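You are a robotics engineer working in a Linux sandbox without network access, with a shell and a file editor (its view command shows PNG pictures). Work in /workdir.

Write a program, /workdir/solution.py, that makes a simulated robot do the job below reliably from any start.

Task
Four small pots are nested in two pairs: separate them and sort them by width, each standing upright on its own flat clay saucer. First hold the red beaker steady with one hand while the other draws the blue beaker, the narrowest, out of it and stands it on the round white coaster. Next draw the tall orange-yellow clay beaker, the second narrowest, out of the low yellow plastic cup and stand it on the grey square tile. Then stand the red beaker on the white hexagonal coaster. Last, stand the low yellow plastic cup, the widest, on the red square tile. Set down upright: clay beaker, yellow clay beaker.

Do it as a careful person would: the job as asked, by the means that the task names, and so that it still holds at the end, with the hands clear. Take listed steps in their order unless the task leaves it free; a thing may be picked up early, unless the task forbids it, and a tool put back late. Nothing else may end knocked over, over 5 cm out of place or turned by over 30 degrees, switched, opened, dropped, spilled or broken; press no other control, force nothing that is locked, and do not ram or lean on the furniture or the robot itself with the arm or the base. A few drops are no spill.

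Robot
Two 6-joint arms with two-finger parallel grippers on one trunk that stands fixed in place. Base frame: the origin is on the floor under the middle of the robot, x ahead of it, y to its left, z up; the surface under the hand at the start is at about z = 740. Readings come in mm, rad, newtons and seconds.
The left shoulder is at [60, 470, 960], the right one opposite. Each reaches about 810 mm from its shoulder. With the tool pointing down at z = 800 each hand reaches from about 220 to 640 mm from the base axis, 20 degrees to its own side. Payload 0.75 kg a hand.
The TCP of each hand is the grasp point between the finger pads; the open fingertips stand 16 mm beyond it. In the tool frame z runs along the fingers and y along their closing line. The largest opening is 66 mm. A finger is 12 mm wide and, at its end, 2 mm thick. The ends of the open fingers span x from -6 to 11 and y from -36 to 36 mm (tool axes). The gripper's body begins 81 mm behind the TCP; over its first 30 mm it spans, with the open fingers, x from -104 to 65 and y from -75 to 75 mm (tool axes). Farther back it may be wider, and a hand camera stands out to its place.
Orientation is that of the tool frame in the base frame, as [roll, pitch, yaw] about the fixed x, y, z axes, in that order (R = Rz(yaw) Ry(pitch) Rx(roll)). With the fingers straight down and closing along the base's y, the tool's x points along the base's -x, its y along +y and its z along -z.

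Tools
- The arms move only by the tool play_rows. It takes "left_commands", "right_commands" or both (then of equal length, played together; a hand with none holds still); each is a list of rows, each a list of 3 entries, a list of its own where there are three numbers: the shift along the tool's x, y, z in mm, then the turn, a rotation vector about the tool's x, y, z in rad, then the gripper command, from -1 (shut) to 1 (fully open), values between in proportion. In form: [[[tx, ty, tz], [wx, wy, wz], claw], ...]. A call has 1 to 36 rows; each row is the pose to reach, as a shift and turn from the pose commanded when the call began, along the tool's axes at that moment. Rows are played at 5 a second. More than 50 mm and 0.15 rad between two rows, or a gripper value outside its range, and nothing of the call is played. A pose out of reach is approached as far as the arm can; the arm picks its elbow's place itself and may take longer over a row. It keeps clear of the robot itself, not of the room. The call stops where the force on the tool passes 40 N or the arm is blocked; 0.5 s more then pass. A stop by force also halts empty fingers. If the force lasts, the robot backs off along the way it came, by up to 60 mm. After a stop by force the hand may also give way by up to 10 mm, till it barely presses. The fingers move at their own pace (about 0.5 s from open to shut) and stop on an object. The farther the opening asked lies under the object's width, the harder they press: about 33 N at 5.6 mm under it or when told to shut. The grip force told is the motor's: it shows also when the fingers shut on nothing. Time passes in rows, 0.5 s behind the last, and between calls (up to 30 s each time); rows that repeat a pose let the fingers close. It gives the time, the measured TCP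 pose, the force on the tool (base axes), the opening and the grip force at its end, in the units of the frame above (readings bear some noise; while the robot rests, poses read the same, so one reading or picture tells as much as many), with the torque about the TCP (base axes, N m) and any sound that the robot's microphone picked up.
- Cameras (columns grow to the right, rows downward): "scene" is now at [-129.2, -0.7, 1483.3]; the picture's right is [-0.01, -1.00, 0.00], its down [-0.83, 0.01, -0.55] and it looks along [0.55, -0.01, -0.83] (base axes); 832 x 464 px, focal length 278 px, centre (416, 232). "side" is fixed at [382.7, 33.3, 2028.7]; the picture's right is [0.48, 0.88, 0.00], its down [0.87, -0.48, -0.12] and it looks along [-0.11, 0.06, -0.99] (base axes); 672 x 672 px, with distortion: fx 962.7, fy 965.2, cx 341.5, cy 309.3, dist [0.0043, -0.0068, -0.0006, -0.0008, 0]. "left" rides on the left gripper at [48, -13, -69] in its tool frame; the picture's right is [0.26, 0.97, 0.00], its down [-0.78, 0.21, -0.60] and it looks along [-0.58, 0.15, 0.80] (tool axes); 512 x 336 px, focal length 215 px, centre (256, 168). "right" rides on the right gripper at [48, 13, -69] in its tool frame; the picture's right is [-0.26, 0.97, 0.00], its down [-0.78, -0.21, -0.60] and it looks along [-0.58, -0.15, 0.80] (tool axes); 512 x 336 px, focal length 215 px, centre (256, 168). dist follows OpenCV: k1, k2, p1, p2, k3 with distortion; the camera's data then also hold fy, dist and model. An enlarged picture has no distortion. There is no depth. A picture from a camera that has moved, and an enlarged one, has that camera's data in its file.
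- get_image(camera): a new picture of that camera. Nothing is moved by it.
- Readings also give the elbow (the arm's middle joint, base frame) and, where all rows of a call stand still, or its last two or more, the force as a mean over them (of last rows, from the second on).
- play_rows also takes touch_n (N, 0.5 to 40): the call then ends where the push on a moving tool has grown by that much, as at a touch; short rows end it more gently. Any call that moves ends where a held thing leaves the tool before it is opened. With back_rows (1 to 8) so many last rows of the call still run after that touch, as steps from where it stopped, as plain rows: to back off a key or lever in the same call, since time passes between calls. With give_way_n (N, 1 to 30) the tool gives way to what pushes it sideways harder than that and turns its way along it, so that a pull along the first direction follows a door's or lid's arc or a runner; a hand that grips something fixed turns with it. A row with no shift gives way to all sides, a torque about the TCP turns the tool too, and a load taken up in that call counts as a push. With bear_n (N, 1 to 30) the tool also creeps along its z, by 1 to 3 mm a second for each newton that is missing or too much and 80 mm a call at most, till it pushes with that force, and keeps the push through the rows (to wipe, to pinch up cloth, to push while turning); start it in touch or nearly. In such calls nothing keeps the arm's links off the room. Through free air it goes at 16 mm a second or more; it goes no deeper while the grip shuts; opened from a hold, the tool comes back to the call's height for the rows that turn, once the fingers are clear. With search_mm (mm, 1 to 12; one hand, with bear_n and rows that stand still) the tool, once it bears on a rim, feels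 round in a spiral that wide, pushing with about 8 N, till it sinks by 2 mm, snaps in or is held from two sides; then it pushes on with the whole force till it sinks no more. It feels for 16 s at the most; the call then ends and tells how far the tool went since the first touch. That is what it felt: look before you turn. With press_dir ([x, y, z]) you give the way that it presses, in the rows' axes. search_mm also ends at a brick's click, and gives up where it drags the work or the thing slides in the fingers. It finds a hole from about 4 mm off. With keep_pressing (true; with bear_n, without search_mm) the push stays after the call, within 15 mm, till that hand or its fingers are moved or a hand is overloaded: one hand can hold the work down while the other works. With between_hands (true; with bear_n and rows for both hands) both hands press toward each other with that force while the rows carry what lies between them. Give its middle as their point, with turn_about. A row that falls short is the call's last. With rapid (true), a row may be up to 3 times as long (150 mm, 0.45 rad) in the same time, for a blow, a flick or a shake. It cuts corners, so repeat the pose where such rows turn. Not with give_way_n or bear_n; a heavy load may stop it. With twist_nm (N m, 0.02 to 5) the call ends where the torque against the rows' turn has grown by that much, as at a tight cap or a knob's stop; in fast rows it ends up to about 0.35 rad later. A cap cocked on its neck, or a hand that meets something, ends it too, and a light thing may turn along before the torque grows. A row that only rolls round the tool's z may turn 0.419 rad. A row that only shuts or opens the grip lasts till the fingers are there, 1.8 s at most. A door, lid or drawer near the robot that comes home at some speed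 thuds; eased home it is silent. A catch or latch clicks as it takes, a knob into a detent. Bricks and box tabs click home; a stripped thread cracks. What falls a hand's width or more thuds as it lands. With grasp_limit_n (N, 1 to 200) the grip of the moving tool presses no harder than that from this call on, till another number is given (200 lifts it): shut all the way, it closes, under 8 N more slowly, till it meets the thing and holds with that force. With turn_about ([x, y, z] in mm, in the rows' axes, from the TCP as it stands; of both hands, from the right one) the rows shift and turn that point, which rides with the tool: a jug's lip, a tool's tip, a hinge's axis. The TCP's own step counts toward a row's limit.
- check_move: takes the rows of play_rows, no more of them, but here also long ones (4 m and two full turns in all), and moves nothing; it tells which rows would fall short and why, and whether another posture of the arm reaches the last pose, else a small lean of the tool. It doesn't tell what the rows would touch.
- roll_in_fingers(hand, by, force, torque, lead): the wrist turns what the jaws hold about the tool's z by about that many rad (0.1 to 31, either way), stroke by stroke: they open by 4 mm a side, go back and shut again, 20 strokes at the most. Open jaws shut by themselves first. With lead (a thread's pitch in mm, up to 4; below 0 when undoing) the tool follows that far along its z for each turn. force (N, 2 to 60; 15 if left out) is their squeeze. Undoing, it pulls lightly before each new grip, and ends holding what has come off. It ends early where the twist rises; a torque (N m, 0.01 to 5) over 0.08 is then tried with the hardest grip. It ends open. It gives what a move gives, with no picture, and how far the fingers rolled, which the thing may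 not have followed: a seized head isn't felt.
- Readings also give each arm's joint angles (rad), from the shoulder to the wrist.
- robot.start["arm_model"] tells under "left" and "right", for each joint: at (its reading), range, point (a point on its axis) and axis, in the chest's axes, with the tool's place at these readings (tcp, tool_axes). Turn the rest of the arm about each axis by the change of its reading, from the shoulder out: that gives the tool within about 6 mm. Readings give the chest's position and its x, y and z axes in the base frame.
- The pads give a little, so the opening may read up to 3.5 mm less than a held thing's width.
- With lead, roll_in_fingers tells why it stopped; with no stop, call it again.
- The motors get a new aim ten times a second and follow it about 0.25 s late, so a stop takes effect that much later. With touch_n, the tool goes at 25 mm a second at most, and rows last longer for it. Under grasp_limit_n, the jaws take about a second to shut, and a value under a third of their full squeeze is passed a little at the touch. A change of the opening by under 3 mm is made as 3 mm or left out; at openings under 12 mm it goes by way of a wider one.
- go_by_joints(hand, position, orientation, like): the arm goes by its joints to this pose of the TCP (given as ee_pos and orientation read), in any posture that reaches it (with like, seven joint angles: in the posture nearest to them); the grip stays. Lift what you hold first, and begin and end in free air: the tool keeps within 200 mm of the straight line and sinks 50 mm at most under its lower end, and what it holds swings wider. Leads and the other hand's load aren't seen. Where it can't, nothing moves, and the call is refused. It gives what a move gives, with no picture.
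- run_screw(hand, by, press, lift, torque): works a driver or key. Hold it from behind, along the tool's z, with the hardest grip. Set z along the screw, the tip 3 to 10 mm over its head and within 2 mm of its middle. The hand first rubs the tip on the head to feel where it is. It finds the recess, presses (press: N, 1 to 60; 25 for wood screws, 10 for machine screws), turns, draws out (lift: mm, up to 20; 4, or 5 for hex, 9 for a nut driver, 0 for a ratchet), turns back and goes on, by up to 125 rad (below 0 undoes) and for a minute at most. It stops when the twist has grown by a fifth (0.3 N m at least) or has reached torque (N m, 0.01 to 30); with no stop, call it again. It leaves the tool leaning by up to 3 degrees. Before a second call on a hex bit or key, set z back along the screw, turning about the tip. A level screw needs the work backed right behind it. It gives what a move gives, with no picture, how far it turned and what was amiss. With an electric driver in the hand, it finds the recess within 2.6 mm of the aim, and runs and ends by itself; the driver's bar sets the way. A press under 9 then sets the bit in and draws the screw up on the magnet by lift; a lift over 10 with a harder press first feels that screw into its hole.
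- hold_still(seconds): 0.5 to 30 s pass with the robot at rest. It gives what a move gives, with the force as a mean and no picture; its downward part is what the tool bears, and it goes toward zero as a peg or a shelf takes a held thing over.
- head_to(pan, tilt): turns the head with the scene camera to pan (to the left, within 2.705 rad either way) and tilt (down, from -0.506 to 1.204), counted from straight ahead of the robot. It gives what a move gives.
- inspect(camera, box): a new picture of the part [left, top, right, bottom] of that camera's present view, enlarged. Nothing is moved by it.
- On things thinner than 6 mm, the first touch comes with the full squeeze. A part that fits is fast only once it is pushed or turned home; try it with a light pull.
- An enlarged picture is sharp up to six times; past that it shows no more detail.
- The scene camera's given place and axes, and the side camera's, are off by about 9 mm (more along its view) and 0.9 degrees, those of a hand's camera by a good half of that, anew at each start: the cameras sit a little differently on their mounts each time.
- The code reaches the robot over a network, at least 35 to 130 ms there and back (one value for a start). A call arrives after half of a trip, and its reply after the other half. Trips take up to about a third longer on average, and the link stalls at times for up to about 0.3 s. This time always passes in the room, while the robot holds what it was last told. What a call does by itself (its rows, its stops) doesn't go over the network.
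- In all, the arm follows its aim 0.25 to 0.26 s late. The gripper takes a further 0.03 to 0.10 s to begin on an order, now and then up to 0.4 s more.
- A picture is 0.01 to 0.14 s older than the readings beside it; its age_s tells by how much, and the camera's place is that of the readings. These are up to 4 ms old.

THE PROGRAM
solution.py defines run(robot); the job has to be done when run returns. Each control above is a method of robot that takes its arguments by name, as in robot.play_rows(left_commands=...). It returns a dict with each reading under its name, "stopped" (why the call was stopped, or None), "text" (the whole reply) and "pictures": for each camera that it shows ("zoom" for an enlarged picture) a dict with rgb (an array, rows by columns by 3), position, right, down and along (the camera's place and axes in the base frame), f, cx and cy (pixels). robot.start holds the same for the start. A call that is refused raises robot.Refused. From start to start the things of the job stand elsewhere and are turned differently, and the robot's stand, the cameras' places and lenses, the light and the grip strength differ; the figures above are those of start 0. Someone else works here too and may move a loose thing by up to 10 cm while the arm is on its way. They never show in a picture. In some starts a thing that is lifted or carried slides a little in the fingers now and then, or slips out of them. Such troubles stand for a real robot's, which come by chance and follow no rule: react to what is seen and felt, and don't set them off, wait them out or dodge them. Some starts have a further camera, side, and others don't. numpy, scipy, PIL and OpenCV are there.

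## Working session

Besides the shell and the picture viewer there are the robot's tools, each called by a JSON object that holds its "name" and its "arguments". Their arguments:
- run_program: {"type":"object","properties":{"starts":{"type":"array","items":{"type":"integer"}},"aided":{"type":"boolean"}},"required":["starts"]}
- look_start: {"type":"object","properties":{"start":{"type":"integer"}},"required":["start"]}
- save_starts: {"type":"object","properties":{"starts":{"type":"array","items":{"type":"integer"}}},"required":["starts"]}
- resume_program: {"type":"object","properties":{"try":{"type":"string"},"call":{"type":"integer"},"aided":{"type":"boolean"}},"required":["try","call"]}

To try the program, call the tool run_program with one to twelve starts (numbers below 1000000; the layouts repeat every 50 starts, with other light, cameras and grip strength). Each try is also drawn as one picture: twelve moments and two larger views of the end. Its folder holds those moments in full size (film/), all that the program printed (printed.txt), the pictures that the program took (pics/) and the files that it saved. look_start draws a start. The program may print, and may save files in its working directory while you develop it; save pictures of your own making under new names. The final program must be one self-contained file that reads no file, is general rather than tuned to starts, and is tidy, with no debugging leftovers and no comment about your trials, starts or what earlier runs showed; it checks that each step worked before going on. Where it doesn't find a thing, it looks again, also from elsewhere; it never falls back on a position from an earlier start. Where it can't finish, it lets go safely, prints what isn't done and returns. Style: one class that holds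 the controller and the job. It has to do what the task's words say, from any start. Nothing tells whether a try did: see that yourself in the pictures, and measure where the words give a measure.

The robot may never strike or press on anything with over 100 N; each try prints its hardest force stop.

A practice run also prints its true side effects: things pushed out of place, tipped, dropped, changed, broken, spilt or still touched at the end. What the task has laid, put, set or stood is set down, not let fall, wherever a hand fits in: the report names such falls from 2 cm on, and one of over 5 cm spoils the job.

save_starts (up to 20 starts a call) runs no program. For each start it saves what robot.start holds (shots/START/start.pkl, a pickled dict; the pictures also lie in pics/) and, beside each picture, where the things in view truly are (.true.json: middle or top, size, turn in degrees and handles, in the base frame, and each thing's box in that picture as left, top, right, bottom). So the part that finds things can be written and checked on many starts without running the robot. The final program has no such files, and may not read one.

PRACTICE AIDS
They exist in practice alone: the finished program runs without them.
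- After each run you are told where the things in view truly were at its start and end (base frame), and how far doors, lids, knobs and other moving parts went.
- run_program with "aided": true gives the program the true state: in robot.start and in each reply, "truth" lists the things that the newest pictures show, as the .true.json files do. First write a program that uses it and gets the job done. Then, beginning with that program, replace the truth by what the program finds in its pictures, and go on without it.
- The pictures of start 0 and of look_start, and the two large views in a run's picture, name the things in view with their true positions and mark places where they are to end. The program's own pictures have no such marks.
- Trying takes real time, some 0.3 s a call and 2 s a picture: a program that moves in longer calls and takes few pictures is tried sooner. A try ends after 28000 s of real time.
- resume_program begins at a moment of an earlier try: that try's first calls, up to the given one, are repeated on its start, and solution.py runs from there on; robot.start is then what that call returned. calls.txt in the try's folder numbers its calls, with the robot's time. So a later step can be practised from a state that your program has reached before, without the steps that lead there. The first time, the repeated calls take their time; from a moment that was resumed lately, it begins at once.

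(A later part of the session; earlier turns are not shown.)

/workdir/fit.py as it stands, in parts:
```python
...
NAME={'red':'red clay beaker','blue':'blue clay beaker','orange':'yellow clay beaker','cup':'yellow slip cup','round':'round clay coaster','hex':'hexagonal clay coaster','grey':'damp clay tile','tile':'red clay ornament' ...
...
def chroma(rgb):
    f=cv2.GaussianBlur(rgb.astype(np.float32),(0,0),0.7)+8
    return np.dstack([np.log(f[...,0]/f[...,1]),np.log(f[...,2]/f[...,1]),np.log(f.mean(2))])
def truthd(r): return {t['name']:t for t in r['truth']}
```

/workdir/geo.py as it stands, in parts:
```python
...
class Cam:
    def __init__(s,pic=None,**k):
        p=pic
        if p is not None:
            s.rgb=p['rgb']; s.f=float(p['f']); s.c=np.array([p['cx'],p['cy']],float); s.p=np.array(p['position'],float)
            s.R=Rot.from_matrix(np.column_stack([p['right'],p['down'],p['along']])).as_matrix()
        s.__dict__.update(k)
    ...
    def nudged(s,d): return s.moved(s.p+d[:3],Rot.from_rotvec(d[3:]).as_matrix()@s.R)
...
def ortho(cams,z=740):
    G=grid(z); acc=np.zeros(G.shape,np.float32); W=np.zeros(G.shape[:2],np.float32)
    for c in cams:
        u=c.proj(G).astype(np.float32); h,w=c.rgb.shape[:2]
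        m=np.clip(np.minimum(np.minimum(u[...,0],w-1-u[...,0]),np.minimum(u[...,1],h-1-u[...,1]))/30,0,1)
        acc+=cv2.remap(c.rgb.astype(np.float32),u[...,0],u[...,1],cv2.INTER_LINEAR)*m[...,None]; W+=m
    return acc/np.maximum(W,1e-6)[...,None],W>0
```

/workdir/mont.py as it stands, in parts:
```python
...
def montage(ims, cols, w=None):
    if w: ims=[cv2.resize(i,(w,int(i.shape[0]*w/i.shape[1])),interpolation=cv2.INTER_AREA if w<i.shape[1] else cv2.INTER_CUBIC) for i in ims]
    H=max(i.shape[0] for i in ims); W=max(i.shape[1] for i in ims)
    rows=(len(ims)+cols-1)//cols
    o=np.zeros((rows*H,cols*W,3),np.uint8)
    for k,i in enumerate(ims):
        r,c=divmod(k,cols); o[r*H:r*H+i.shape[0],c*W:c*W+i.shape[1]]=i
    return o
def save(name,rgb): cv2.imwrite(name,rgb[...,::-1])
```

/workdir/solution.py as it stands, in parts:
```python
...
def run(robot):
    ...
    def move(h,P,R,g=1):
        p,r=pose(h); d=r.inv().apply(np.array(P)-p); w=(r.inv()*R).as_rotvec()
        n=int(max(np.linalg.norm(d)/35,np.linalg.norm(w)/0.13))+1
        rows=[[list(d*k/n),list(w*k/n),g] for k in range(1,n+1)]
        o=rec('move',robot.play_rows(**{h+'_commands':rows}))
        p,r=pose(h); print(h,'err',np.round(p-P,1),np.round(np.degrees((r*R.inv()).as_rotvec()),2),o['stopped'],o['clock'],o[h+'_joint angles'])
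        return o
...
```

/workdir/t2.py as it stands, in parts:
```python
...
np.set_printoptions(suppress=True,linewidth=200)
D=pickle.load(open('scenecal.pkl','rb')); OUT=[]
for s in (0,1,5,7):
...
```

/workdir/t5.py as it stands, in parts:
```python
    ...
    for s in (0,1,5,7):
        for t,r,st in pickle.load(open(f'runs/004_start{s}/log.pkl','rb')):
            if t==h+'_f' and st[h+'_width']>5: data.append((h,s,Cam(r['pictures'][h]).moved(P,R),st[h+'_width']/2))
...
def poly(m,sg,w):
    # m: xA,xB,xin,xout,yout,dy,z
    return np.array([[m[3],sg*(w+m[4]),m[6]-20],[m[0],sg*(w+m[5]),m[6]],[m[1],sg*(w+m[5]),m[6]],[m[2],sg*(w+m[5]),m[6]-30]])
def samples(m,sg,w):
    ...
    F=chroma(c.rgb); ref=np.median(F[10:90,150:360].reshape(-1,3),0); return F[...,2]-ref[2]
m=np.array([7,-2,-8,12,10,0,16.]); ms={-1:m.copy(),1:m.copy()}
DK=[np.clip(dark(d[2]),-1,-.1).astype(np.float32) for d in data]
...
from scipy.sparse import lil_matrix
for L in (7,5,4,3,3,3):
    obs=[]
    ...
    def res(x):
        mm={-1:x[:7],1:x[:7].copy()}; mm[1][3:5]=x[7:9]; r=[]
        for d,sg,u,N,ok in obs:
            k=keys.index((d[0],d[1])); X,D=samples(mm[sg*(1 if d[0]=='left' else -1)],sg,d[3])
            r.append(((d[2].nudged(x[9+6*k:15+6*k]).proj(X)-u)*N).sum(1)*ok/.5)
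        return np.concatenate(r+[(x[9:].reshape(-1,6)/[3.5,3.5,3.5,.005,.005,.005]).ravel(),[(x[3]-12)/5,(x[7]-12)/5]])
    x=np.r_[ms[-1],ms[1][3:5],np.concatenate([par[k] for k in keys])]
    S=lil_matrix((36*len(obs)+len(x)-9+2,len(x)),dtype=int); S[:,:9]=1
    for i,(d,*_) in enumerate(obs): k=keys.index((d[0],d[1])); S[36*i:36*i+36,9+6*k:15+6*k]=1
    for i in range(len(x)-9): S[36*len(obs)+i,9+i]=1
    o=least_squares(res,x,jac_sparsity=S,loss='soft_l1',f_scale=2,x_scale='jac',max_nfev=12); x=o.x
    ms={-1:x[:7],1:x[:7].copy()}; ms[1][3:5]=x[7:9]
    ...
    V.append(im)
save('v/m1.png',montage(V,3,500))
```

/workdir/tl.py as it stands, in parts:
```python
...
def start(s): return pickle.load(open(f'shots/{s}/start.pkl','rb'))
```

```bash
cd /workdir; python3 - <<'E'
import re
s=open('t5.py').read()
s=s.replace("[m[2],sg*(w+m[5]),m[6]-30]","[m[2],sg*(w+m[5]+m[7]),m[6]-30]").replace("m=np.array([7,-2,-8,12,10,0,16.])","m=np.array([7.3,-3.3,-8.3,12,8,1,18.,0])")
s=s.replace("x[:7]","x[:8]").replace("x[7:9]","x[8:10]").replace("9+6*k:15+6*k","10+6*k:16+6*k").replace("x[9:]","x[10:]").replace("(x[7]-12)","(x[8]-12)").replace("len(x)-9","len(x)-10").replace("S[:,:9]","S[:,:10]").replace("9+i]","10+i]").replace("x[:9]","x[:10]").replace("(7,5,4,3,3,3)","(7,5,4,3)").replace("max_nfev=12","max_nfev=25")
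open('t5.py','w').write(s)
E
python3 t5.py | tail -11
cat > t6.py <<'E'
import pickle; from kin import *; from tl import *
np.set_printoptions(suppress=True,linewidth=200)
D=Rot.from_euler('xyz',[np.pi,0,np.pi])
def ori(az,tilt,roll=0): return Rot.from_euler('z',az,degrees=True)*Rot.from_euler('y',-tilt,degrees=True)*Rot.from_euler('x',roll,degrees=True)*D
for sd in (0,):
  L=pickle.load(open(f'runs/004_start{sd}/log.pkl','rb'))
  seq=[('left',[280,450,1020],D),('right',[280,-450,1020],D)]
  for h,s in (('left',1),('right',-1)):
        Y=lambda y: 50+s*y
        for P,az,t in [([330,Y(250),920],0,0),([330,Y(100),920],0,0),([330,Y(100),870],0,0),([330,Y(100),920],0,0),([330,Y(-30),900],0,0),([330,Y(100),920],0,0),([450,Y(100),900],0,0),([450,Y(250),900],0,0),([300,Y(250),900],0,0),
                       ([330,Y(100),900],-45,0),([330,Y(100),900],-90,0),([330,Y(100),900],-90,20),([330,Y(100),900],-90,40),([330,Y(100),900],-90,55),([330,Y(-50),900],-90,55),([330,Y(100),900],-50,30),([330,Y(100),900],0,30),([330,Y(100),900],0,-25),([330,Y(100),920],0,0),([330,Y(100),900],45,0),([330,Y(100),900],70,-30),([330,Y(100),920],0,0)]:
            seq.append((h,P,ori(s*az,t)))
        seq+=[(h,P,D)]*4+[(h,[280,450*s,1020],D)]
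  st=L[0][2]; ps=lambda st,h:(np.array(st[h+'_ee_pos']),Rot.from_euler('xyz',st[h+'_orientation']))
  cmd={h:ps(st,h) for h in('left','right')}; A={h:Arm(st['arm_model'][h]) for h in cmd}
  for (h,P,R),(t,r,s2) in zip(seq,[l for l in L if l[0]=='move']):
    p,rr=ps(st,h); d=rr.inv().apply(np.array(P)-p); w=rr.inv()*R
    cmd[h]=(cmd[h][0]+cmd[h][1].apply(d),cmd[h][1]*w)
    q0=np.array(st[h+'_joint angles'])[A[h].k]; q=np.array(s2[h+'_joint angles'])[A[h].k]
    qc,e=A[h].ik(cmd[h][0],cmd[h][1].as_matrix(),q)
    if h=='left': print(np.degrees(q-q0).round(1),np.degrees(qc-q).round(2),(cmd[h][0]-ps(s2,h)[0]).round(1),np.round(s2[h+'_ft_force']),round(e,1))
    st=s2
E
python3 t6.py
```

```text
3 [  8.55  -1.9  -12.05  11.89  10.85   0.16  15.84   2.65  12.36   9.3 ] 0.032
left [-0.352  0.429  0.324 -0.001  0.001 -0.003] [4.017 3.302 4.92  0.004 0.003 0.005] [11.628  6.778 11.534  0.011  0.008  0.013]
0 [ 3.7  2.7 -2.3] [0.36 0.11 0.03]
1 [ 2.1 -2.4  3.6] [ 0.15 -0.28 -0.51]
5 [-1.4 -1.7  4. ] [0.14 0.19 0.57]
7 [-5.9  3.   1. ] [-0.25  0.01  0.06]
right [ 0.484  0.361 -0.195 -0.001 -0.     0.004] [4.476 3.802 5.706 0.004 0.003 0.01 ] [11.904  7.963 14.332  0.008  0.011  0.039]
0 [ 4.1 -6.8 -8.4] [-0.2  -0.11 -0.03]
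1 [-6.1 -3.9 -0.5] [0.14 0.5  0.47]
5 [-0.5  1.   4.6] [-0.29 -0.45 -0.22]
7 [-7.1 -3.5  5.5] [0.2  0.12 0.09]
[-14.5 -28.   23.8   0.2   3.5 -14.4] [-0.83 -0.95  0.62 -0.11  0.41 -0.76] [-4.9  4.   0.5] [10. -1.  2.] 0.0
[ 26.1  22.1  -1.7  -0.3 -20.6  26.3] [ 0.17  1.07 -0.62  0.05 -0.37 -0.08] [ 3.1 -3.4 -2.4] [-9.  7. -1.] 0.0
[ 18.   19.5 -25.1  -0.3   5.5  18. ] [-0.08  0.32 -0.53  0.64  0.3  -0.52] [-0.3 -2.2 -0. ] [-9. 10. -2.] 0.0
[-0.2  3.4  3.6  0.5 -7.3 -0.9] [ 0.17  0.49  0.47  0.73 -0.35  0.01] [-4.  -0.4 -6. ] [ 1. -2.  6.] 0.0
[ 0.  -2.  -2.3  0.   7.2  0.3] [ 0.22 -1.39 -0.49  0.76  0.17  0.28] [-0.7 -5.  12.8] [-1. -0. -8.] 0.0
[  9.1  18.3 -33.7   0.   11.5   9.4] [ 0.4   0.29 -0.33  0.45 -0.21  0.46] [-3.9 -4.2 -1.6] [-11.  19.  -3.] 0.0
[ -7.8 -18.5  32.3  -0.1 -10.8  -7.7] [-0.46 -1.5   0.68  0.68 -0.6  -0.91] [0.8 1.2 7.2] [  9. -12.  -1.] 0.0
[-12.   13.9 -22.5   0.5   5.8 -12.6] [ 0.02  0.43 -0.54  0.46  0.31 -0.12] [-0.1 -1.7 -0.8] [-16.  11.  -3.] 0.0
[-15.2 -10.8  22.2   0.2  -8.5 -15. ] [-0.11 -1.78  0.57 -0.19  0.09 -0.14] [-0.6  1.5 10.3] [14. -6. -1.] 0.0
[ 11.5 -24.3  30.1  -1.3  -7.4  11.7] [ 0.21 -1.65  1.52  0.17 -0.84  0.18] [-4.8  1.8  1.8] [11. -7. -0.] 0.0
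[ 14.7  19.  -25.3  -0.1   5.5 -29.4] [ 0.33  0.45 -0.5   0.67  0.06 -0.6 ] [-2.1 -4.1 -1.4] [-8. 11. -2.] 0.0
[  0.3   2.   -2.    0.7   0.6 -45.9] [-0.01  0.49 -0.57  0.72  0.53 -0.77] [-1.3 -2.1 -0.9] [-9. 12. -2.] 0.0
[ -7.   -5.1  12.2  20.2 -16.8 -20. ] [-0.22 -1.46  0.37  0.82 -0.23 -0.23] [ 0.1 -0.9  9.1] [ 11. -10.  -2.] 0.0
[ -7.8  -4.2  12.2  37.   -8.8 -37.6] [-0.23 -1.22  0.34  1.29  0.03 -0.68] [ 0.6 -0.7  8.4] [11. -8. -3.] 0.0
[ -5.4   1.2   5.8  27.8   6.5 -30.1] [-0.1   0.7   0.5   1.32  0.59 -0.64] [-2.8  0.3 -4.8] [ 2. -3.  5.] 0.0
[ 18.1  14.7 -20.8   2.4 -11.7  14.7] [ 0.44  0.82 -1.2   0.01 -0.1   0.71] [ 0.2 -6.5 -0.1] [-8. 10.  3.] 0.0
[  1.8 -18.3  14.9 -86.4 -10.7 112.2] [ 0.34 -0.97  0.18 -0.2   0.07  0.5 ] [-2.  -1.6  6.1] [10. -9. -4.] 0.0
[ 12.3   3.5  -7.7 -38.8  24.1  87.1] [ 0.23  0.69 -0.76  0.56  0.24  0.06] [-1.2 -3.9 -1.8] [-4. 13. -0.] 0.0
[-19.8  20.  -31.9  54.1  40.2 -47. ] [-0.07  0.55 -0.61  0.75  0.47 -0.42] [-0.6 -2.1 -1. ] [-12.  11.  -1.] 0.0
[  7.  -11.3  12.3 -15.5 -18.1   9.7] [ 0.23 -1.58  0.54  0.17 -0.61  0.15] [-1.5 -1.5  8.2] [ 12. -12.  -0.] 0.0
[ 0.5 -0.6  3.  -1.3 -4.6 46.1] [ 0.17 -1.38  0.48  0.71 -0.34 -0.13] [-2.2 -2.2  8. ] [ 11. -13.  -1.] 0.0
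[-13.2  -4.   11.9  37.4 -10.5 -10.4] [-0.08 -1.17  0.5   1.02 -0.44 -0.32] [-0.2 -1.3  7. ] [ 11. -10.  -2.] 0.0
[ 12.9   1.3 -13.3 -36.8  13.6 -33.9] [ 0.18  0.12 -0.21  0.27  0.18 -0.68] [-1.4 -2.   0.5] [-10.  11.  -3.] 0.0
[ 0.1  1.  -0.5 -0.2  0.4 -1.5] [ 0.34  0.35 -0.31  0.47  0.37 -0.19] [-2.7 -2.5 -1.4] [-10.  12.  -2.] 0.0
[ 0.3  0.6 -0.3  0.   0.5  0.2] [ 0.13  0.04 -0.03  0.56 -0.06  0.07] [-2.3 -2.1 -0.7] [-9. 12. -3.] 0.0
[0.  0.  0.  0.1 0.  0.3] [-0.   -0.21  0.21  0.57 -0.36  0.09] [-1.7 -1.4  0. ] [-6.  8. -0.] 0.0
[ 0.   0.   0.1  0.  -0.5  0.3] [-0.14 -0.53  0.48  0.61 -0.26 -0.26] [-1.8  0.4  1.5] [ 6. -8.  3.] 0.0
[-45.8 -41.6  26.9   1.   14.7 -46.2] [ 0.15 -0.77  0.52 -0.37  0.51  0.44] [-4.5  0.7  0.6] [ 9. -2.  0.] 0.0
```

```bash
cd /workdir
cat > t6.py <<'E'
import pickle; from kin import *; from tl import *
np.set_printoptions(suppress=True,linewidth=200)
D=Rot.from_euler('xyz',[np.pi,0,np.pi])
def ori(az,tilt,roll=0): return Rot.from_euler('z',az,degrees=True)*Rot.from_euler('y',-tilt,degrees=True)*Rot.from_euler('x',roll,degrees=True)*D
ALL=[]
for sd in (0,1,5,7):
  L=pickle.load(open(f'runs/004_start{sd}/log.pkl','rb'))
  seq=[('left',[280,450,1020],D),('right',[280,-450,1020],D)]
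  for h,s in (('left',1),('right',-1)):
        Y=lambda y: 50+s*y
        for P,az,t in [([330,Y(250),920],0,0),([330,Y(100),920],0,0),([330,Y(100),870],0,0),([330,Y(100),920],0,0),([330,Y(-30),900],0,0),([330,Y(100),920],0,0),([450,Y(100),900],0,0),([450,Y(250),900],0,0),([300,Y(250),900],0,0),
                       ([330,Y(100),900],-45,0),([330,Y(100),900],-90,0),([330,Y(100),900],-90,20),([330,Y(100),900],-90,40),([330,Y(100),900],-90,55),([330,Y(-50),900],-90,55),([330,Y(100),900],-50,30),([330,Y(100),900],0,30),([330,Y(100),900],0,-25),([330,Y(100),920],0,0),([330,Y(100),900],45,0),([330,Y(100),900],70,-30),([330,Y(100),920],0,0)]:
            seq.append((h,P,ori(s*az,t)))
        seq+=[(h,P,D)]*4+[(h,[280,450*s,1020],D)]
  st=L[0][2]; ps=lambda st,h:(np.array(st[h+'_ee_pos']),Rot.from_euler('xyz',st[h+'_orientation']))
  A={h:Arm(st['arm_model'][h]) for h in('left','right')}; cmd={h:(A[h].tcp,Rot.from_matrix(A[h].R)) for h in A}
  rec={'left':[],'right':[]}
  for (h,P,R),(t,r,s2) in zip(seq,[l for l in L if l[0]=='move']):
    p,rr=ps(st,h); d=rr.inv().apply(np.array(P)-p); w=rr.inv()*R
    cmd[h]=(cmd[h][0]+cmd[h][1].apply(d),cmd[h][1]*w)
    q0=np.array(st[h+'_joint angles'])[A[h].k]; q=np.array(s2[h+'_joint angles'])[A[h].k]
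    qc,e=A[h].ik(cmd[h][0],cmd[h][1].as_matrix(),q)
    J=A[h].jac(q); tau=J[:3].T@s2[h+'_ft_force']/1000+J[3:].T@s2[h+'_ft_torque']
    p,R,P,ax=A[h].fk(q,True)
    ms=[(1,(P[1]+P[2])/2,.8),(2,(P[2]+P[3])/2,.32),(3,(P[3]+P[4])/2,.41),(4,(P[4]+P[5])/2,.11),(5,p+R@[-30,0,-100],.65)]
    g=np.array([sum(ax[j]@np.cross(c-P[j],[0,0,-9.8*m]) for i,c,m in ms if i>=j) for j in range(6)])/1000
    rec[h].append((np.degrees(q-q0),np.degrees(qc-q),tau,g,p-s2[h+'_ee_pos'])); st=s2
  for h in rec:
    dq,lag,tau,g,fe=map(np.array,zip(*rec[h])); print(sd,h,'fk',fe.mean(0).round(2),fe.std(0).round(2)); ALL.append((dq,lag,tau,g))
    if sd>1: continue
    for j in range(6):
        ok=np.abs(dq[:,j])>2; X=np.c_[np.ones(ok.sum()),np.sign(dq[ok,j])]
        w=np.linalg.lstsq(X,lag[ok,j],rcond=None)[0]; w2=np.linalg.lstsq(X,tau[ok,j],rcond=None)[0]
        X3=np.c_[np.ones(len(dq)),tau[:,j],g[:,j]]; w3=np.linalg.lstsq(X3,lag[:,j],rcond=1e-3)[0]
        print('  ',j,'lag',w.round(2),np.std(lag[ok,j]-X@w).round(2),'tau',w2.round(2),np.std(tau[ok,j]-X@w2).round(2),'lag~tau,g',w3.round(2),np.std(lag[:,j]-X3@w3).round(2))
  if sd==0:
    for h in A:
      E=[]
      for t,r,st in L:
        if t==h:
            c=Cam(r['pictures'][h]); p,R=A[h].fk(np.array(st[h+'_joint angles'])[A[h].k]); p2,R2=ps(st,h)
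            E.append(np.r_[R.T@(c.p-p),R2.inv().apply(c.p-p2)])
      print(h,np.mean(E,0).round(2),np.std(E,0).round(2))
E
python3 t6.py
```

```text
0 left fk [-0.11 -0.   -0.15] [0.29 0.22 0.35]
   0 lag [-0.    0.22] 0.22 tau [-0.17 -0.08] 0.72 lag~tau,g [ 0.03 -0.    0.  ] 0.28
   1 lag [-0.42  0.93] 0.28 tau [0.6  0.25] 1.11 lag~tau,g [-1.27  0.03  0.15] 0.88
   2 lag [0.07 0.56] 0.29 tau [ 0.36 -4.16] 1.01 lag~tau,g [-1.26 -0.12  0.43] 0.32
   3 lag [0.58 0.36] 0.37 tau [0.12 0.07] 0.48 lag~tau,g [ 0.5   0.59 -0.67] 0.34
   4 lag [-0.06  0.29] 0.27 tau [-0.1   1.43] 1.99 lag~tau,g [-0.04  0.05 -0.34] 0.36
   5 lag [-0.2   0.31] 0.34 tau [ 0.01 -0.  ] 0.05 lag~tau,g [-0.19 -2.14 52.93] 0.4
0 right fk [ 0.09  0.04 -0.04] [0.36 0.27 0.32]
   0 lag [ 2.34 -0.56] 1.43 tau [-0.08 -0.02] 0.86 lag~tau,g [ 2.07 -0.12  0.  ] 1.42
   1 lag [3.53 1.32] 2.77 tau [0.58 0.77] 1.47 lag~tau,g [-2.26  0.34  0.86] 2.61
   2 lag [-7.06  1.56] 5.37 tau [ 0.22 -5.21] 1.61 lag~tau,g [-0.73 -0.31 -1.84] 5.08
   3 lag [-1.34  0.67] 2.36 tau [0.19 0.16] 0.4 lag~tau,g [-1.04  1.58  4.71] 1.25
   4 lag [1.96 0.69] 2.73 tau [0.26 2.61] 2.54 lag~tau,g [1.73 0.26 4.33] 2.55
   5 lag [ 2.93 -0.37] 2.4 tau [-0.   -0.01] 0.05 lag~tau,g [  2.65  -3.27 136.54] 2.26
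left [ 47.38 -12.94 -70.54  47.39 -13.04 -70.4 ] [0.84 0.65 0.53 0.74 0.54 0.5 ]
right [ 47.87  13.14 -68.73  47.82  13.11 -68.67] [0.5  0.51 0.4  0.4  0.47 0.3 ]
1 left fk [0.04 0.08 0.01] [0.23 0.27 0.3 ]
   0 lag [0.02 0.19] 0.09 tau [-0.19  0.03] 0.67 lag~tau,g [ 0.04 -0.02  0.  ] 0.19
   1 lag [-0.34  1.03] 0.26 tau [ 0.52 -0.03] 1.01 lag~tau,g [-1.66 -0.18  0.27] 0.96
   2 lag [0.09 0.49] 0.3 tau [ 0.14 -3.99] 1.09 lag~tau,g [ 2.73 -0.1  -0.78] 0.23
   3 lag [0.4  0.36] 0.15 tau [0.24 0.08] 0.32 lag~tau,g [ 0.16  0.38 -1.05] 0.32
   4 lag [-0.06  0.36] 0.29 tau [-0.07  1.62] 1.87 lag~tau,g [-0.09  0.06  0.21] 0.41
   5 lag [-0.05  0.26] 0.24 tau [ 0.01 -0.  ] 0.04 lag~tau,g [-0.05 -0.75  9.37] 0.34
1 right fk [-0.05  0.03 -0.03] [0.32 0.25 0.29]
   0 lag [ 1.92 -0.44] 1.31 tau [-0.21 -0.08] 0.91 lag~tau,g [ 1.67 -0.17  0.  ] 1.27
   1 lag [3.29 1.4 ] 2.9 tau [0.63 0.84] 1.57 lag~tau,g [-1.49  0.7   0.64] 2.55
   2 lag [-6.3   1.52] 5.74 tau [ 0.23 -5.2 ] 1.64 lag~tau,g [ 3.59 -0.4  -2.88] 5.15
   3 lag [-0.91  0.65] 2.13 tau [0.15 0.18] 0.42 lag~tau,g [-0.72  1.97  4.17] 1.07
   4 lag [1.99 0.9 ] 2.91 tau [0.24 2.61] 2.55 lag~tau,g [1.62 0.35 3.38] 2.53
   5 lag [ 2.36 -0.23] 2.15 tau [ 0.   -0.01] 0.03 lag~tau,g [ 2.09 -1.7  99.01] 2.04
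5 left fk [-0.1   0.02  0.06] [0.26 0.25 0.37]
5 right fk [-0.1  -0.01 -0.12] [0.28 0.23 0.38]
7 left fk [-0.03 -0.02  0.04] [0.28 0.25 0.28]
7 right fk [-0.13  0.05  0.1 ] [0.33 0.26 0.45]
```

```bash
cd /workdir; cat > t7.py <<'E'
import pickle; from mont import *; from reg import *; from tl import *
np.set_printoptions(suppress=True,linewidth=200)
# colour statistics from the true boxes of the side pictures (top view)
S={}
for s in range(40):
    p=start(s)['pictures']['side']; F=chroma(p['rgb']); T={t['name']:t for t in json.load(open(f'shots/{s}/pics/000_side.true.json'))['things']}
    m=(F[...,0]>.05)&(F[...,0]<.35)&(F[...,1]<-.1)&(F[...,1]>-.5)&(F[...,2]>4.5); ref=np.median(F[m],0); S.setdefault('wood',[]).append(ref)
    for k in('round','hex','grey','tile'):
        b=T.get(NAME[k],{}).get('box')
        if b: 
            v=np.median(F[(b[1]+b[3])//2-6:(b[1]+b[3])//2+6,(b[0]+b[2])//2-6:(b[0]+b[2])//2+6].reshape(-1,3),0)-ref
            if v[2]>-.6: S.setdefault(k,[]).append(v)
for k,v in S.items(): print(k,len(v),np.percentile(v,[3,50,97],axis=0).T.round(2).tolist())
D=pickle.load(open('scenecal.pkl','rb')); V=[]
plot=np.zeros((600,700,3),np.uint8)+40
for s in (0,1,5,7):
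    L=pickle.load(open(f'runs/004_start{s}/log.pkl','rb')); T={}
    for t,r,_ in L[:12]: T.update(truthd(r))
    C=[Cam(r['pictures']['zoom']).nudged(D[s]) for t,r,_ in L if t=='map']
    o=ortho(C,747)[0]; x,y=(np.array(T[NAME['grey']]['centre'][:2])-[X0,Y0]).astype(int)
    V.append(cv2.resize(np.clip((o[x-65:x+65,y-65:y+65][::-1,::-1]-o[x,y])*2.5+128,0,255).astype(np.uint8),None,fx=2.5,fy=2.5,interpolation=cv2.INTER_CUBIC))
    ims=[ortho(C)[0][60:380,150:800]]+[r['pictures'][t]['rgb'] for t,r,_ in L if t in('left','right')][::3]
    for im in ims:
        F=chroma(im); g=np.linalg.norm(cv2.morphologyEx(F[...,:2].copy(),cv2.MORPH_GRADIENT,np.ones((3,3))),axis=2)<.12
        f=F[g][::5]; c=im[g][::5]; plot[np.clip((f[:,1]+2.4)*170,0,599).astype(int),np.clip((f[:,0]+1.3)*230,0,699).astype(int)]=c
for a in np.arange(-1,1.6,.5): cv2.putText(plot,f'{a:.1f}',(int((a+1.3)*230)-12,595),0,.4,(255,255,255)); plot[:,int((a+1.3)*230)]=90
for b in np.arange(-2,1.1,.5): cv2.putText(plot,f'{b:.1f}',(0,int((b+2.4)*170)),0,.4,(255,255,255)); plot[int((b+2.4)*170)]=90
save('v/m1.png',montage([montage(V,2),plot],2))
E
python3 t7.py
```

```text
wood 40 [[0.1, 0.16, 0.2], [-0.32, -0.26, -0.22], [4.74, 4.87, 5.06]]
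round 39 [[-0.11, -0.1, -0.07], [0.13, 0.16, 0.19], [0.11, 0.38, 0.46]]
hex 40 [[-0.11, -0.1, -0.08], [0.14, 0.17, 0.19], [0.23, 0.4, 0.46]]
grey 39 [[-0.07, -0.04, -0.02], [0.04, 0.07, 0.13], [-0.17, -0.0, 0.2]]
tile 40 [[0.48, 0.6, 0.62], [-0.14, -0.1, -0.04], [-0.46, -0.28, -0.15]]
```

View /workdir/v/m1.png

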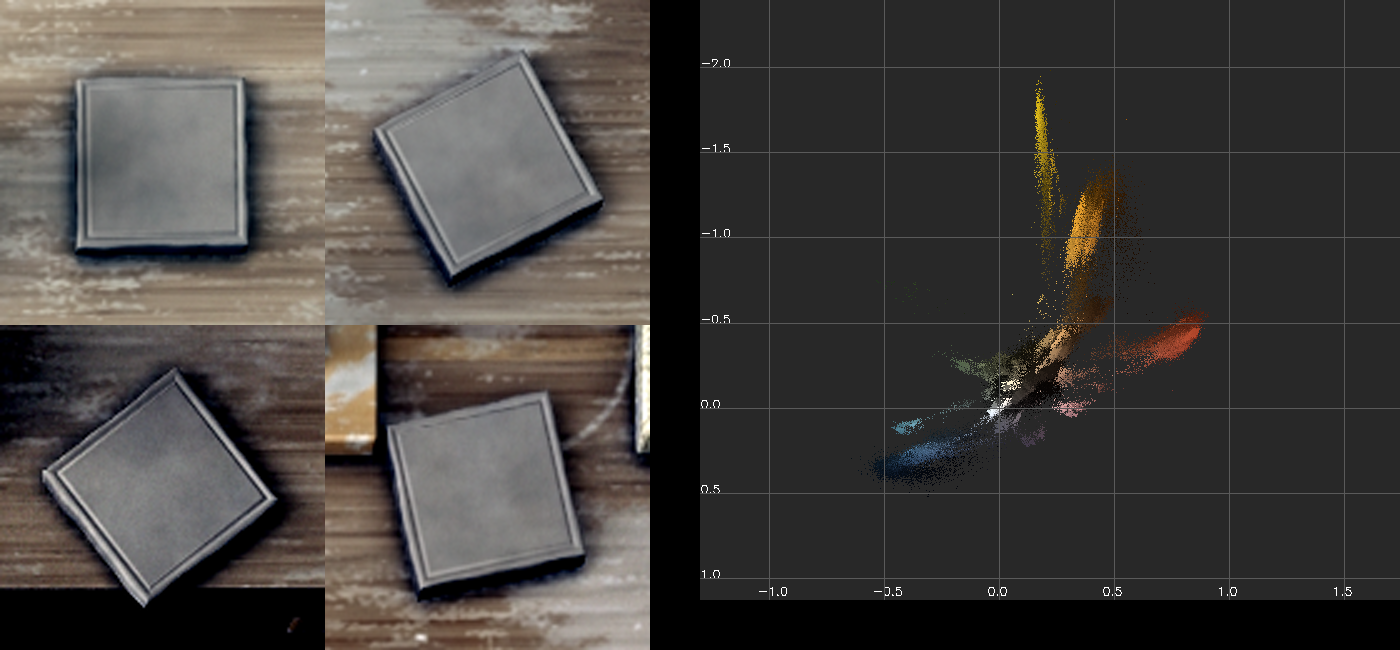

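```bash
cd /workdir
cat > t3.py <<'E'
import pickle; from kin import *; from tl import *
np.set_printoptions(suppress=True,linewidth=200)
OUT=pickle.load(open('regs.pkl','rb'))
for s in (0,1,5,7):
  for h in('left','right'):
    A=Arm(start(s)['arm_model'][h]); O=[o for o in OUT if o[0]==s and o[1]==h and o[6]>150]
    rel=[]
    for _,_,st,cp,cR,d,n,info in O:
        p,R=A.fk(np.array(st[h+'_joint angles'])[A.k]); rel.append((R.T@(cp-p),R.T@cR))
    mp=np.mean([r[0] for r in rel],0); mR=Rot.from_matrix([r[1] for r in rel]).mean().as_matrix()
    out=[]
    for mode in (0,1):
        rows=[];ys=[]
        for _,_,st,cp,cR,d,n,info in O:
            q=np.array(st[h+'_joint angles'])[A.k]; p,R=A.fk(q); tp=cp+d[:3]; tR=Rot.from_rotvec(d[3:]).as_matrix()@cR
            bp,bR=(cp,cR) if mode==0 else (p+R@mp,R@mR)
            y=np.r_[(tp-tR@mR.T@mp)-(bp-bR@mR.T@mp),Rot.from_matrix(tR@bR.T).as_rotvec()*200]
            J=A.jac(q); J[3:]*=200; M=np.zeros((6,6)); M[:3,:3]=R; M[3:,3:]=R*200
            rows.append(np.hstack([J,M,np.eye(6)*[1,1,1,200,200,200]])); ys.append(y)
        X=np.vstack(rows); y=np.concatenate(ys); sig=np.array([.03]*6+[4]*3+[.008]*3+[3]*3+[.005]*3); w=np.linalg.solve(X.T@X+np.diag(1/sig**2),X.T@y)
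        out.append(np.sqrt(((y-X@w).reshape(-1,6)**2).mean(0)).round(2))
    print(s,h,*out,mp.round(1))
E
python3 t3.py
```

```text
0 left [1.   0.59 0.9  0.44 1.3  0.25] [0.89 0.75 0.96 0.55 1.26 0.33] [ 47.6 -13.1 -70.7]
0 right [1.19 0.93 0.92 0.69 1.75 0.45] [1.21 1.1  0.94 0.64 1.75 0.62] [ 47.9  13.1 -68.8]
1 left [0.73 0.35 0.51 0.43 0.94 0.23] [0.58 0.43 0.55 0.47 0.98 0.32] [ 47.4 -12.4 -70.5]
1 right [0.57 0.56 0.57 0.51 0.65 0.27] [0.76 0.51 0.48 0.58 0.69 0.29] [ 48.2  12.5 -68.8]
5 left [0.81 0.73 0.67 0.5  0.95 0.37] [0.6  0.59 0.75 0.54 1.01 0.26] [ 48.2 -12.6 -70.6]
5 right [0.94 0.91 0.64 0.74 1.14 0.35] [0.9  0.85 0.57 0.61 1.16 0.34] [ 47.3  12.5 -68.9]
7 left [0.63 0.58 0.52 0.54 0.48 0.23] [0.57 0.33 0.53 0.51 0.51 0.28] [ 48.3 -12.8 -70.3]
7 right [0.87 0.8  0.56 0.4  1.09 0.35] [0.84 0.67 0.77 0.55 1.07 0.27] [ 47.3  12.6 -68.6]
```

```bash
cd /workdir; cat > sorter.py <<'E'
"""Take two nested pairs of pots apart and stand each pot on its own saucer.

The scene camera gives a top view of the bench. Matching the wood grain in the hand
cameras' pictures against it tells where the hands really are, which calibrates both arms
and all three cameras. Pots and saucers are located by fitting their outlines.
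Lengths are in mm, angles in rad, and a pose is a 4 x 4 matrix.
"""
from itertools import product
from types import SimpleNamespace as Record

import cv2
import numpy as np
from scipy.ndimage import gaussian_filter1d
from scipy.spatial.transform import Rotation

BENCH = 740.0
SAUCER_HEIGHT = 7.0
AREA = np.array([[170, -430], [690, 530]])      # x, y corners of the part of the bench that is mapped
WOOD = np.array([0.17, -0.28])                  # log(red / green), log(blue / green) of the bench
UP = np.array([0.0, 0.0, 1.0])

# profile: (radius, height) pairs; grip: height of the grasp above the foot; floor: thickness of the bottom
POTS = {
    "blue": Record(label="blue beaker", saucer="round", outer="red", grip=57, floor=6,
                   profile=[(20, 0), (21.5, 3), (22.3, 68), (21, 71)]),
    "orange": Record(label="orange-yellow clay beaker", saucer="grey", outer="yellow", grip=47, floor=6,
                     profile=[(23, 0), (24.3, 3), (25.4, 59), (24, 62)]),
    "red": Record(label="red beaker", saucer="hexagon", outer=None, grip=37, floor=6,
                  profile=[(25, 0), (26.8, 3), (28.1, 50), (26.8, 53)]),
    "yellow": Record(label="yellow plastic cup", saucer="tile", outer=None, grip=22, floor=4,
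                     profile=[(28.3, 0), (30.7, 32.5)]),
}
# profile: the edge that shows best, as (radius of the corners, height) pairs
SAUCERS = {
    "round": Record(label="round white coaster", corners=48, profile=[(37.5, 5.8)]),
    "grey": Record(label="grey square tile", corners=4, profile=[(47.8, 5.8)]),
    "hexagon": Record(label="white hexagonal coaster", corners=6, profile=[(37.8, 5.8)]),
    "tile": Record(label="red square tile", corners=4, profile=[(40.5, 0), (40.5, 5.8)]),
}
THINGS = {**POTS, **SAUCERS}

SIDE = {"left": -1, "right": 1}                 # the arms are mirror images of each other
JOINTS = [0, 1, 3, 4, 5, 6]                     # the readings that belong to real joints
OPEN = 66.0
PAD = np.array([3.0, 0.0, 7.0])                 # middle of the finger pads, in the tool frame
TRAVEL_HEIGHT = BENCH + 160
SAG = np.radians([0.0, -0.4, 0.08, 0.3, -0.06, -0.1])        # mean lag of each joint behind its command
FRICTION = np.radians([0.2, 0.97, 0.52, 0.34, 0.32, 0.28])   # further lag along its last motion
PLAY = np.radians([0.08, 0.1, 0.12, 0.35, 0.4, 0.25])        # spread of what the readings miss
# x, y, z, radius of balls that cover the gripper, in the tool frame
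GRIPPER = np.array(
    [[3, side * y, z, r] for side in (-1, 1) for y, z, r in ((35, 11, 5), (39, -8, 9), (45, -32, 14), (48, -60, 20))]
    + [[x, y, -99, 21] for x in (-16, 16) for y in (-56, -19, 19, 56)]
    + [[54, -12, -76, 14], [54, 12, -76, 14], [-90, 0, -116, 28], [-50, 0, -125, 25], [0, 0, -150, 38], [0, 0, -200, 45]],
    float)

# Parts of the calibration vector.
SCENE = slice(0, 6)
OFFSET = {"left": slice(6, 12), "right": slice(12, 18)}
SLACK = {"left": slice(18, 24), "right": slice(24, 30)}
MOUNT = {"left": slice(30, 36), "right": slice(36, 42)}


class Trouble(Exception):
    """A step did not work out."""


# ---------------------------------------------------------------- geometry

def make_pose(position, rotation=np.eye(3)):
    pose = np.eye(4)
    pose[:3, :3], pose[:3, 3] = rotation, position
    return pose


def turn(vector):
    return cv2.Rodrigues(np.asarray(vector, float))[0]


def about_y(angle):
    return turn([0, angle, 0])


def about_z(angle):
    return turn([0, 0, angle])


def turn_between(first, second):
    """Rotation vector, in base axes, from one pose to another."""
    return Rotation.from_matrix(second[:3, :3] @ first[:3, :3].T).as_rotvec()


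def small_pose(step):
    return make_pose(step[:3], turn(step[3:]))


def shifted(pose, shift):
    return make_pose(pose[:3, 3] + shift, pose[:3, :3])


def place(pose, points):
    return np.asarray(points, float) @ pose[:3, :3].T + pose[:3, 3]


def blend(first, second, share):
    return make_pose(first[:3, 3] + share * (second[:3, 3] - first[:3, 3]),
                     turn(share * turn_between(first, second)) @ first[:3, :3])


def pointing(point, heading, tilt):
    """Tool pose with the pads at a point and the fingers leaning from straight down toward a heading."""
    rotation = about_z(heading) @ about_y(np.pi - tilt)
    return make_pose(point - rotation @ PAD, rotation)


def surface(name):
    """Points whose hull is the shape of a thing, counted from the middle of its foot."""
    angles = np.linspace(0, 2 * np.pi, getattr(THINGS[name], "corners", 48), endpoint=False)
    return np.array([[r * np.cos(a), r * np.sin(a), z] for r, z in THINGS[name].profile for a in angles])


def radius(name):
    return max(r for r, _ in THINGS[name].profile)


def height(name):
    return THINGS[name].profile[-1][1]


def distance_to_pot(name, pose, points):
    local = place(np.linalg.inv(pose), points)
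    out = np.hypot(local[..., 0], local[..., 1]) - radius(name)
    over = np.abs(local[..., 2] - height(name) / 2) - height(name) / 2
    return np.hypot(np.maximum(out, 0), np.maximum(over, 0)) + np.minimum(np.maximum(out, over), 0)


def robust_fit(residuals, start, mean, covariance, scale):
    """Gauss-Newton with a Gaussian prior; residuals far over `scale` count little. Gives value and covariance."""
    prior = np.linalg.inv(covariance)
    steps = np.diag(np.sqrt(np.diag(covariance)) * 1e-3)
    value = start.copy()
    for _ in range(4):
        errors = residuals(value)
        slopes = np.array([(residuals(value + step) - errors) / step.sum() for step in steps])
        weighted = slopes / (1 + (errors / scale) ** 2)
        information = prior + weighted @ slopes.T
        value -= np.linalg.solve(information, weighted @ errors + prior @ (value - mean))
    return value, np.linalg.inv(information)


# ---------------------------------------------------------------- pictures

def make_view(picture, pose=None):
    if pose is None:
        axes = np.column_stack([picture["right"], picture["down"], picture["along"]])
        pose = make_pose(picture["position"], Rotation.from_matrix(axes).as_matrix())
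    return Record(rgb=picture["rgb"], pose=pose, f=float(picture["f"]),
                  centre=np.array([picture["cx"], picture["cy"]]) - 0.5,
                  covered=np.zeros(picture["rgb"].shape[:2], bool))


def seen_from(view, pose):
    return Record(**{**vars(view), "pose": pose})


def depth(view, points):
    return np.maximum((points - view.pose[:3, 3]) @ view.pose[:3, 2], 1.0)


def project(view, points):
    local = (points - view.pose[:3, 3]) @ view.pose[:3, :3]
    return view.centre + view.f * local[..., :2] / np.maximum(local[..., 2:], 1.0)


def on_level(view, pixels, z):
    """Where the rays of some pixels meet the level z."""
    rays = (pixels - view.centre) / view.f @ view.pose[:3, :2].T + view.pose[:3, 2]
    return view.pose[:3, 3] + rays * (z - view.pose[2, 3]) / rays[..., 2:]


def sample(image, pixels, outside=0):
    pixels = np.atleast_3d(pixels).astype(np.float32) if pixels.ndim == 3 else pixels[None].astype(np.float32)
    return cv2.remap(image.astype(np.float32), pixels[..., 0], pixels[..., 1], cv2.INTER_LINEAR,
                     borderValue=outside)


def pixel_grid(shape):
    return np.dstack(np.meshgrid(np.arange(shape[1], dtype=float), np.arange(shape[0], dtype=float)))


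def disc(size):
    return cv2.getStructuringElement(cv2.MORPH_ELLIPSE, (size, size))


def morph(mask, operation, size):
    return cv2.morphologyEx(mask.astype(np.uint8), operation, disc(size)) > 0


def top_view(views):
    """Join views taken from one point into one that looks straight down, at a pixel per mm of bench."""
    eye = views[0].pose[:3, 3]
    rows, columns = AREA[1] - AREA[0]
    top = Record(pose=make_pose(eye, [[0, 1, 0], [1, 0, 0], [0, 0, -1]]), f=eye[2] - BENCH,
                 centre=(eye[:2] - AREA[0])[::-1])
    ground = on_level(top, pixel_grid((rows, columns)), BENCH)
    total, weight = np.zeros((rows, columns, 3), np.float32), np.zeros((rows, columns), np.float32)
    for view in views:
        pixels = project(view, ground)
        share = sample(cv2.distanceTransform(np.pad(~view.covered, 1).astype(np.uint8), cv2.DIST_L2, 3)[1:-1, 1:-1],
                       pixels)
        share = np.clip(share - 1, 0, 30) * (depth(view, ground) > 10)
        total += sample(view.rgb, pixels) * share[..., None]
        weight += share
    top.rgb, top.covered = total / np.maximum(weight, 1e-6)[..., None], weight == 0
    return top


def log_tones(rgb):
    smooth = cv2.GaussianBlur(rgb.astype(np.float32), (0, 0), 0.7) + 8
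    return np.log(np.dstack([smooth[..., 0] / smooth[..., 1], smooth[..., 2] / smooth[..., 1], smooth.mean(2)]))


def wood_tone(tones, colour):
    """Median tones of the pixels that have about the given colour and are not dark."""
    near = (np.abs(tones[..., :2] - colour) < [0.11, 0.2]).all(-1) & (tones[..., 2] > 4.1)
    return np.median(tones[near], 0) if near.sum() > 500 else np.array([*colour, 4.8])


def read_colours(view, colour):
    """Add to a view: for each thing a signal that falls across its outline, the bare wood, and what is hidden."""
    tones = log_tones(view.rgb)
    red, blue, light = np.moveaxis(tones - [*colour, wood_tone(tones, colour)[2]], 2, 0).astype(np.float32)
    warm = (red + 0.1 * blue - 0.03) / 0.16
    signal = {"blue": (blue - red) / 1.1, "red": (red + 0.3 * blue) / 0.55,
              "orange": np.minimum(-blue / 0.6, 0.5 + warm), "yellow": np.minimum(-blue / 0.8, 0.5 - warm)}
    signal = {name: np.clip(value, 0, 1) for name, value in signal.items()}
    view.paint = {name: value > 0.7 for name, value in signal.items()}
    painted = np.any(list(view.paint.values()), 0)
    white = (light + 1.5 * blue) / 0.6
    view.signal = {**signal, "tile": signal["red"], "round": white, "hexagon": white, "grey": light / 0.25}
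    view.paint["tile"] = view.paint["red"]
    view.paint["round"] = view.paint["hexagon"] = (white > 0.35) & (blue > 0.08) & ~painted
    view.paint["grey"] = (np.abs(light) < 0.45) & (np.abs(blue - 0.07) < 0.11) & (red < 0.03)
    robot = (((light < -0.45) & (blue > 0.12)) | (light < -1.0)) & ~painted
    view.hidden = morph(morph(robot, cv2.MORPH_OPEN, 7) | view.covered, cv2.MORPH_DILATE, 5)
    wood = (np.abs(red) < 0.11) & (np.abs(blue) < 0.2) & (light > -0.75) & (light < 0.6)
    view.wood = morph(morph(wood, cv2.MORPH_CLOSE, 3) & ~view.hidden, cv2.MORPH_ERODE, 7)
    view.light = light
    return view


def grain(light, mask):
    """The fine pattern of the masked pixels, at even contrast."""
    mask = mask.astype(np.float32)

    def mean(image, sigma):
        return cv2.GaussianBlur(image * mask, (0, 0), sigma) / (cv2.GaussianBlur(mask, (0, 0), sigma) + 1e-4)

    detail = mean(light, 1.0) - mean(light, 5.0)
    return detail * mask / np.sqrt(mean(detail ** 2, 12.0) + 2e-5)


def match_patches(pattern, mask, reference, half, reach):
    """Pixels of patches in a pattern, and where each fits the reference best, to a fraction of a pixel."""
    pairs = []
    for row, column in product(*(range(half, size - half, half) for size in mask.shape)):
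        window = np.s_[row - half:row + half, column - half:column + half]
        if not mask[row, column] or mask[window].mean() < 0.7:
            continue
        top, left = max(row - half - reach, 0), max(column - half - reach, 0)
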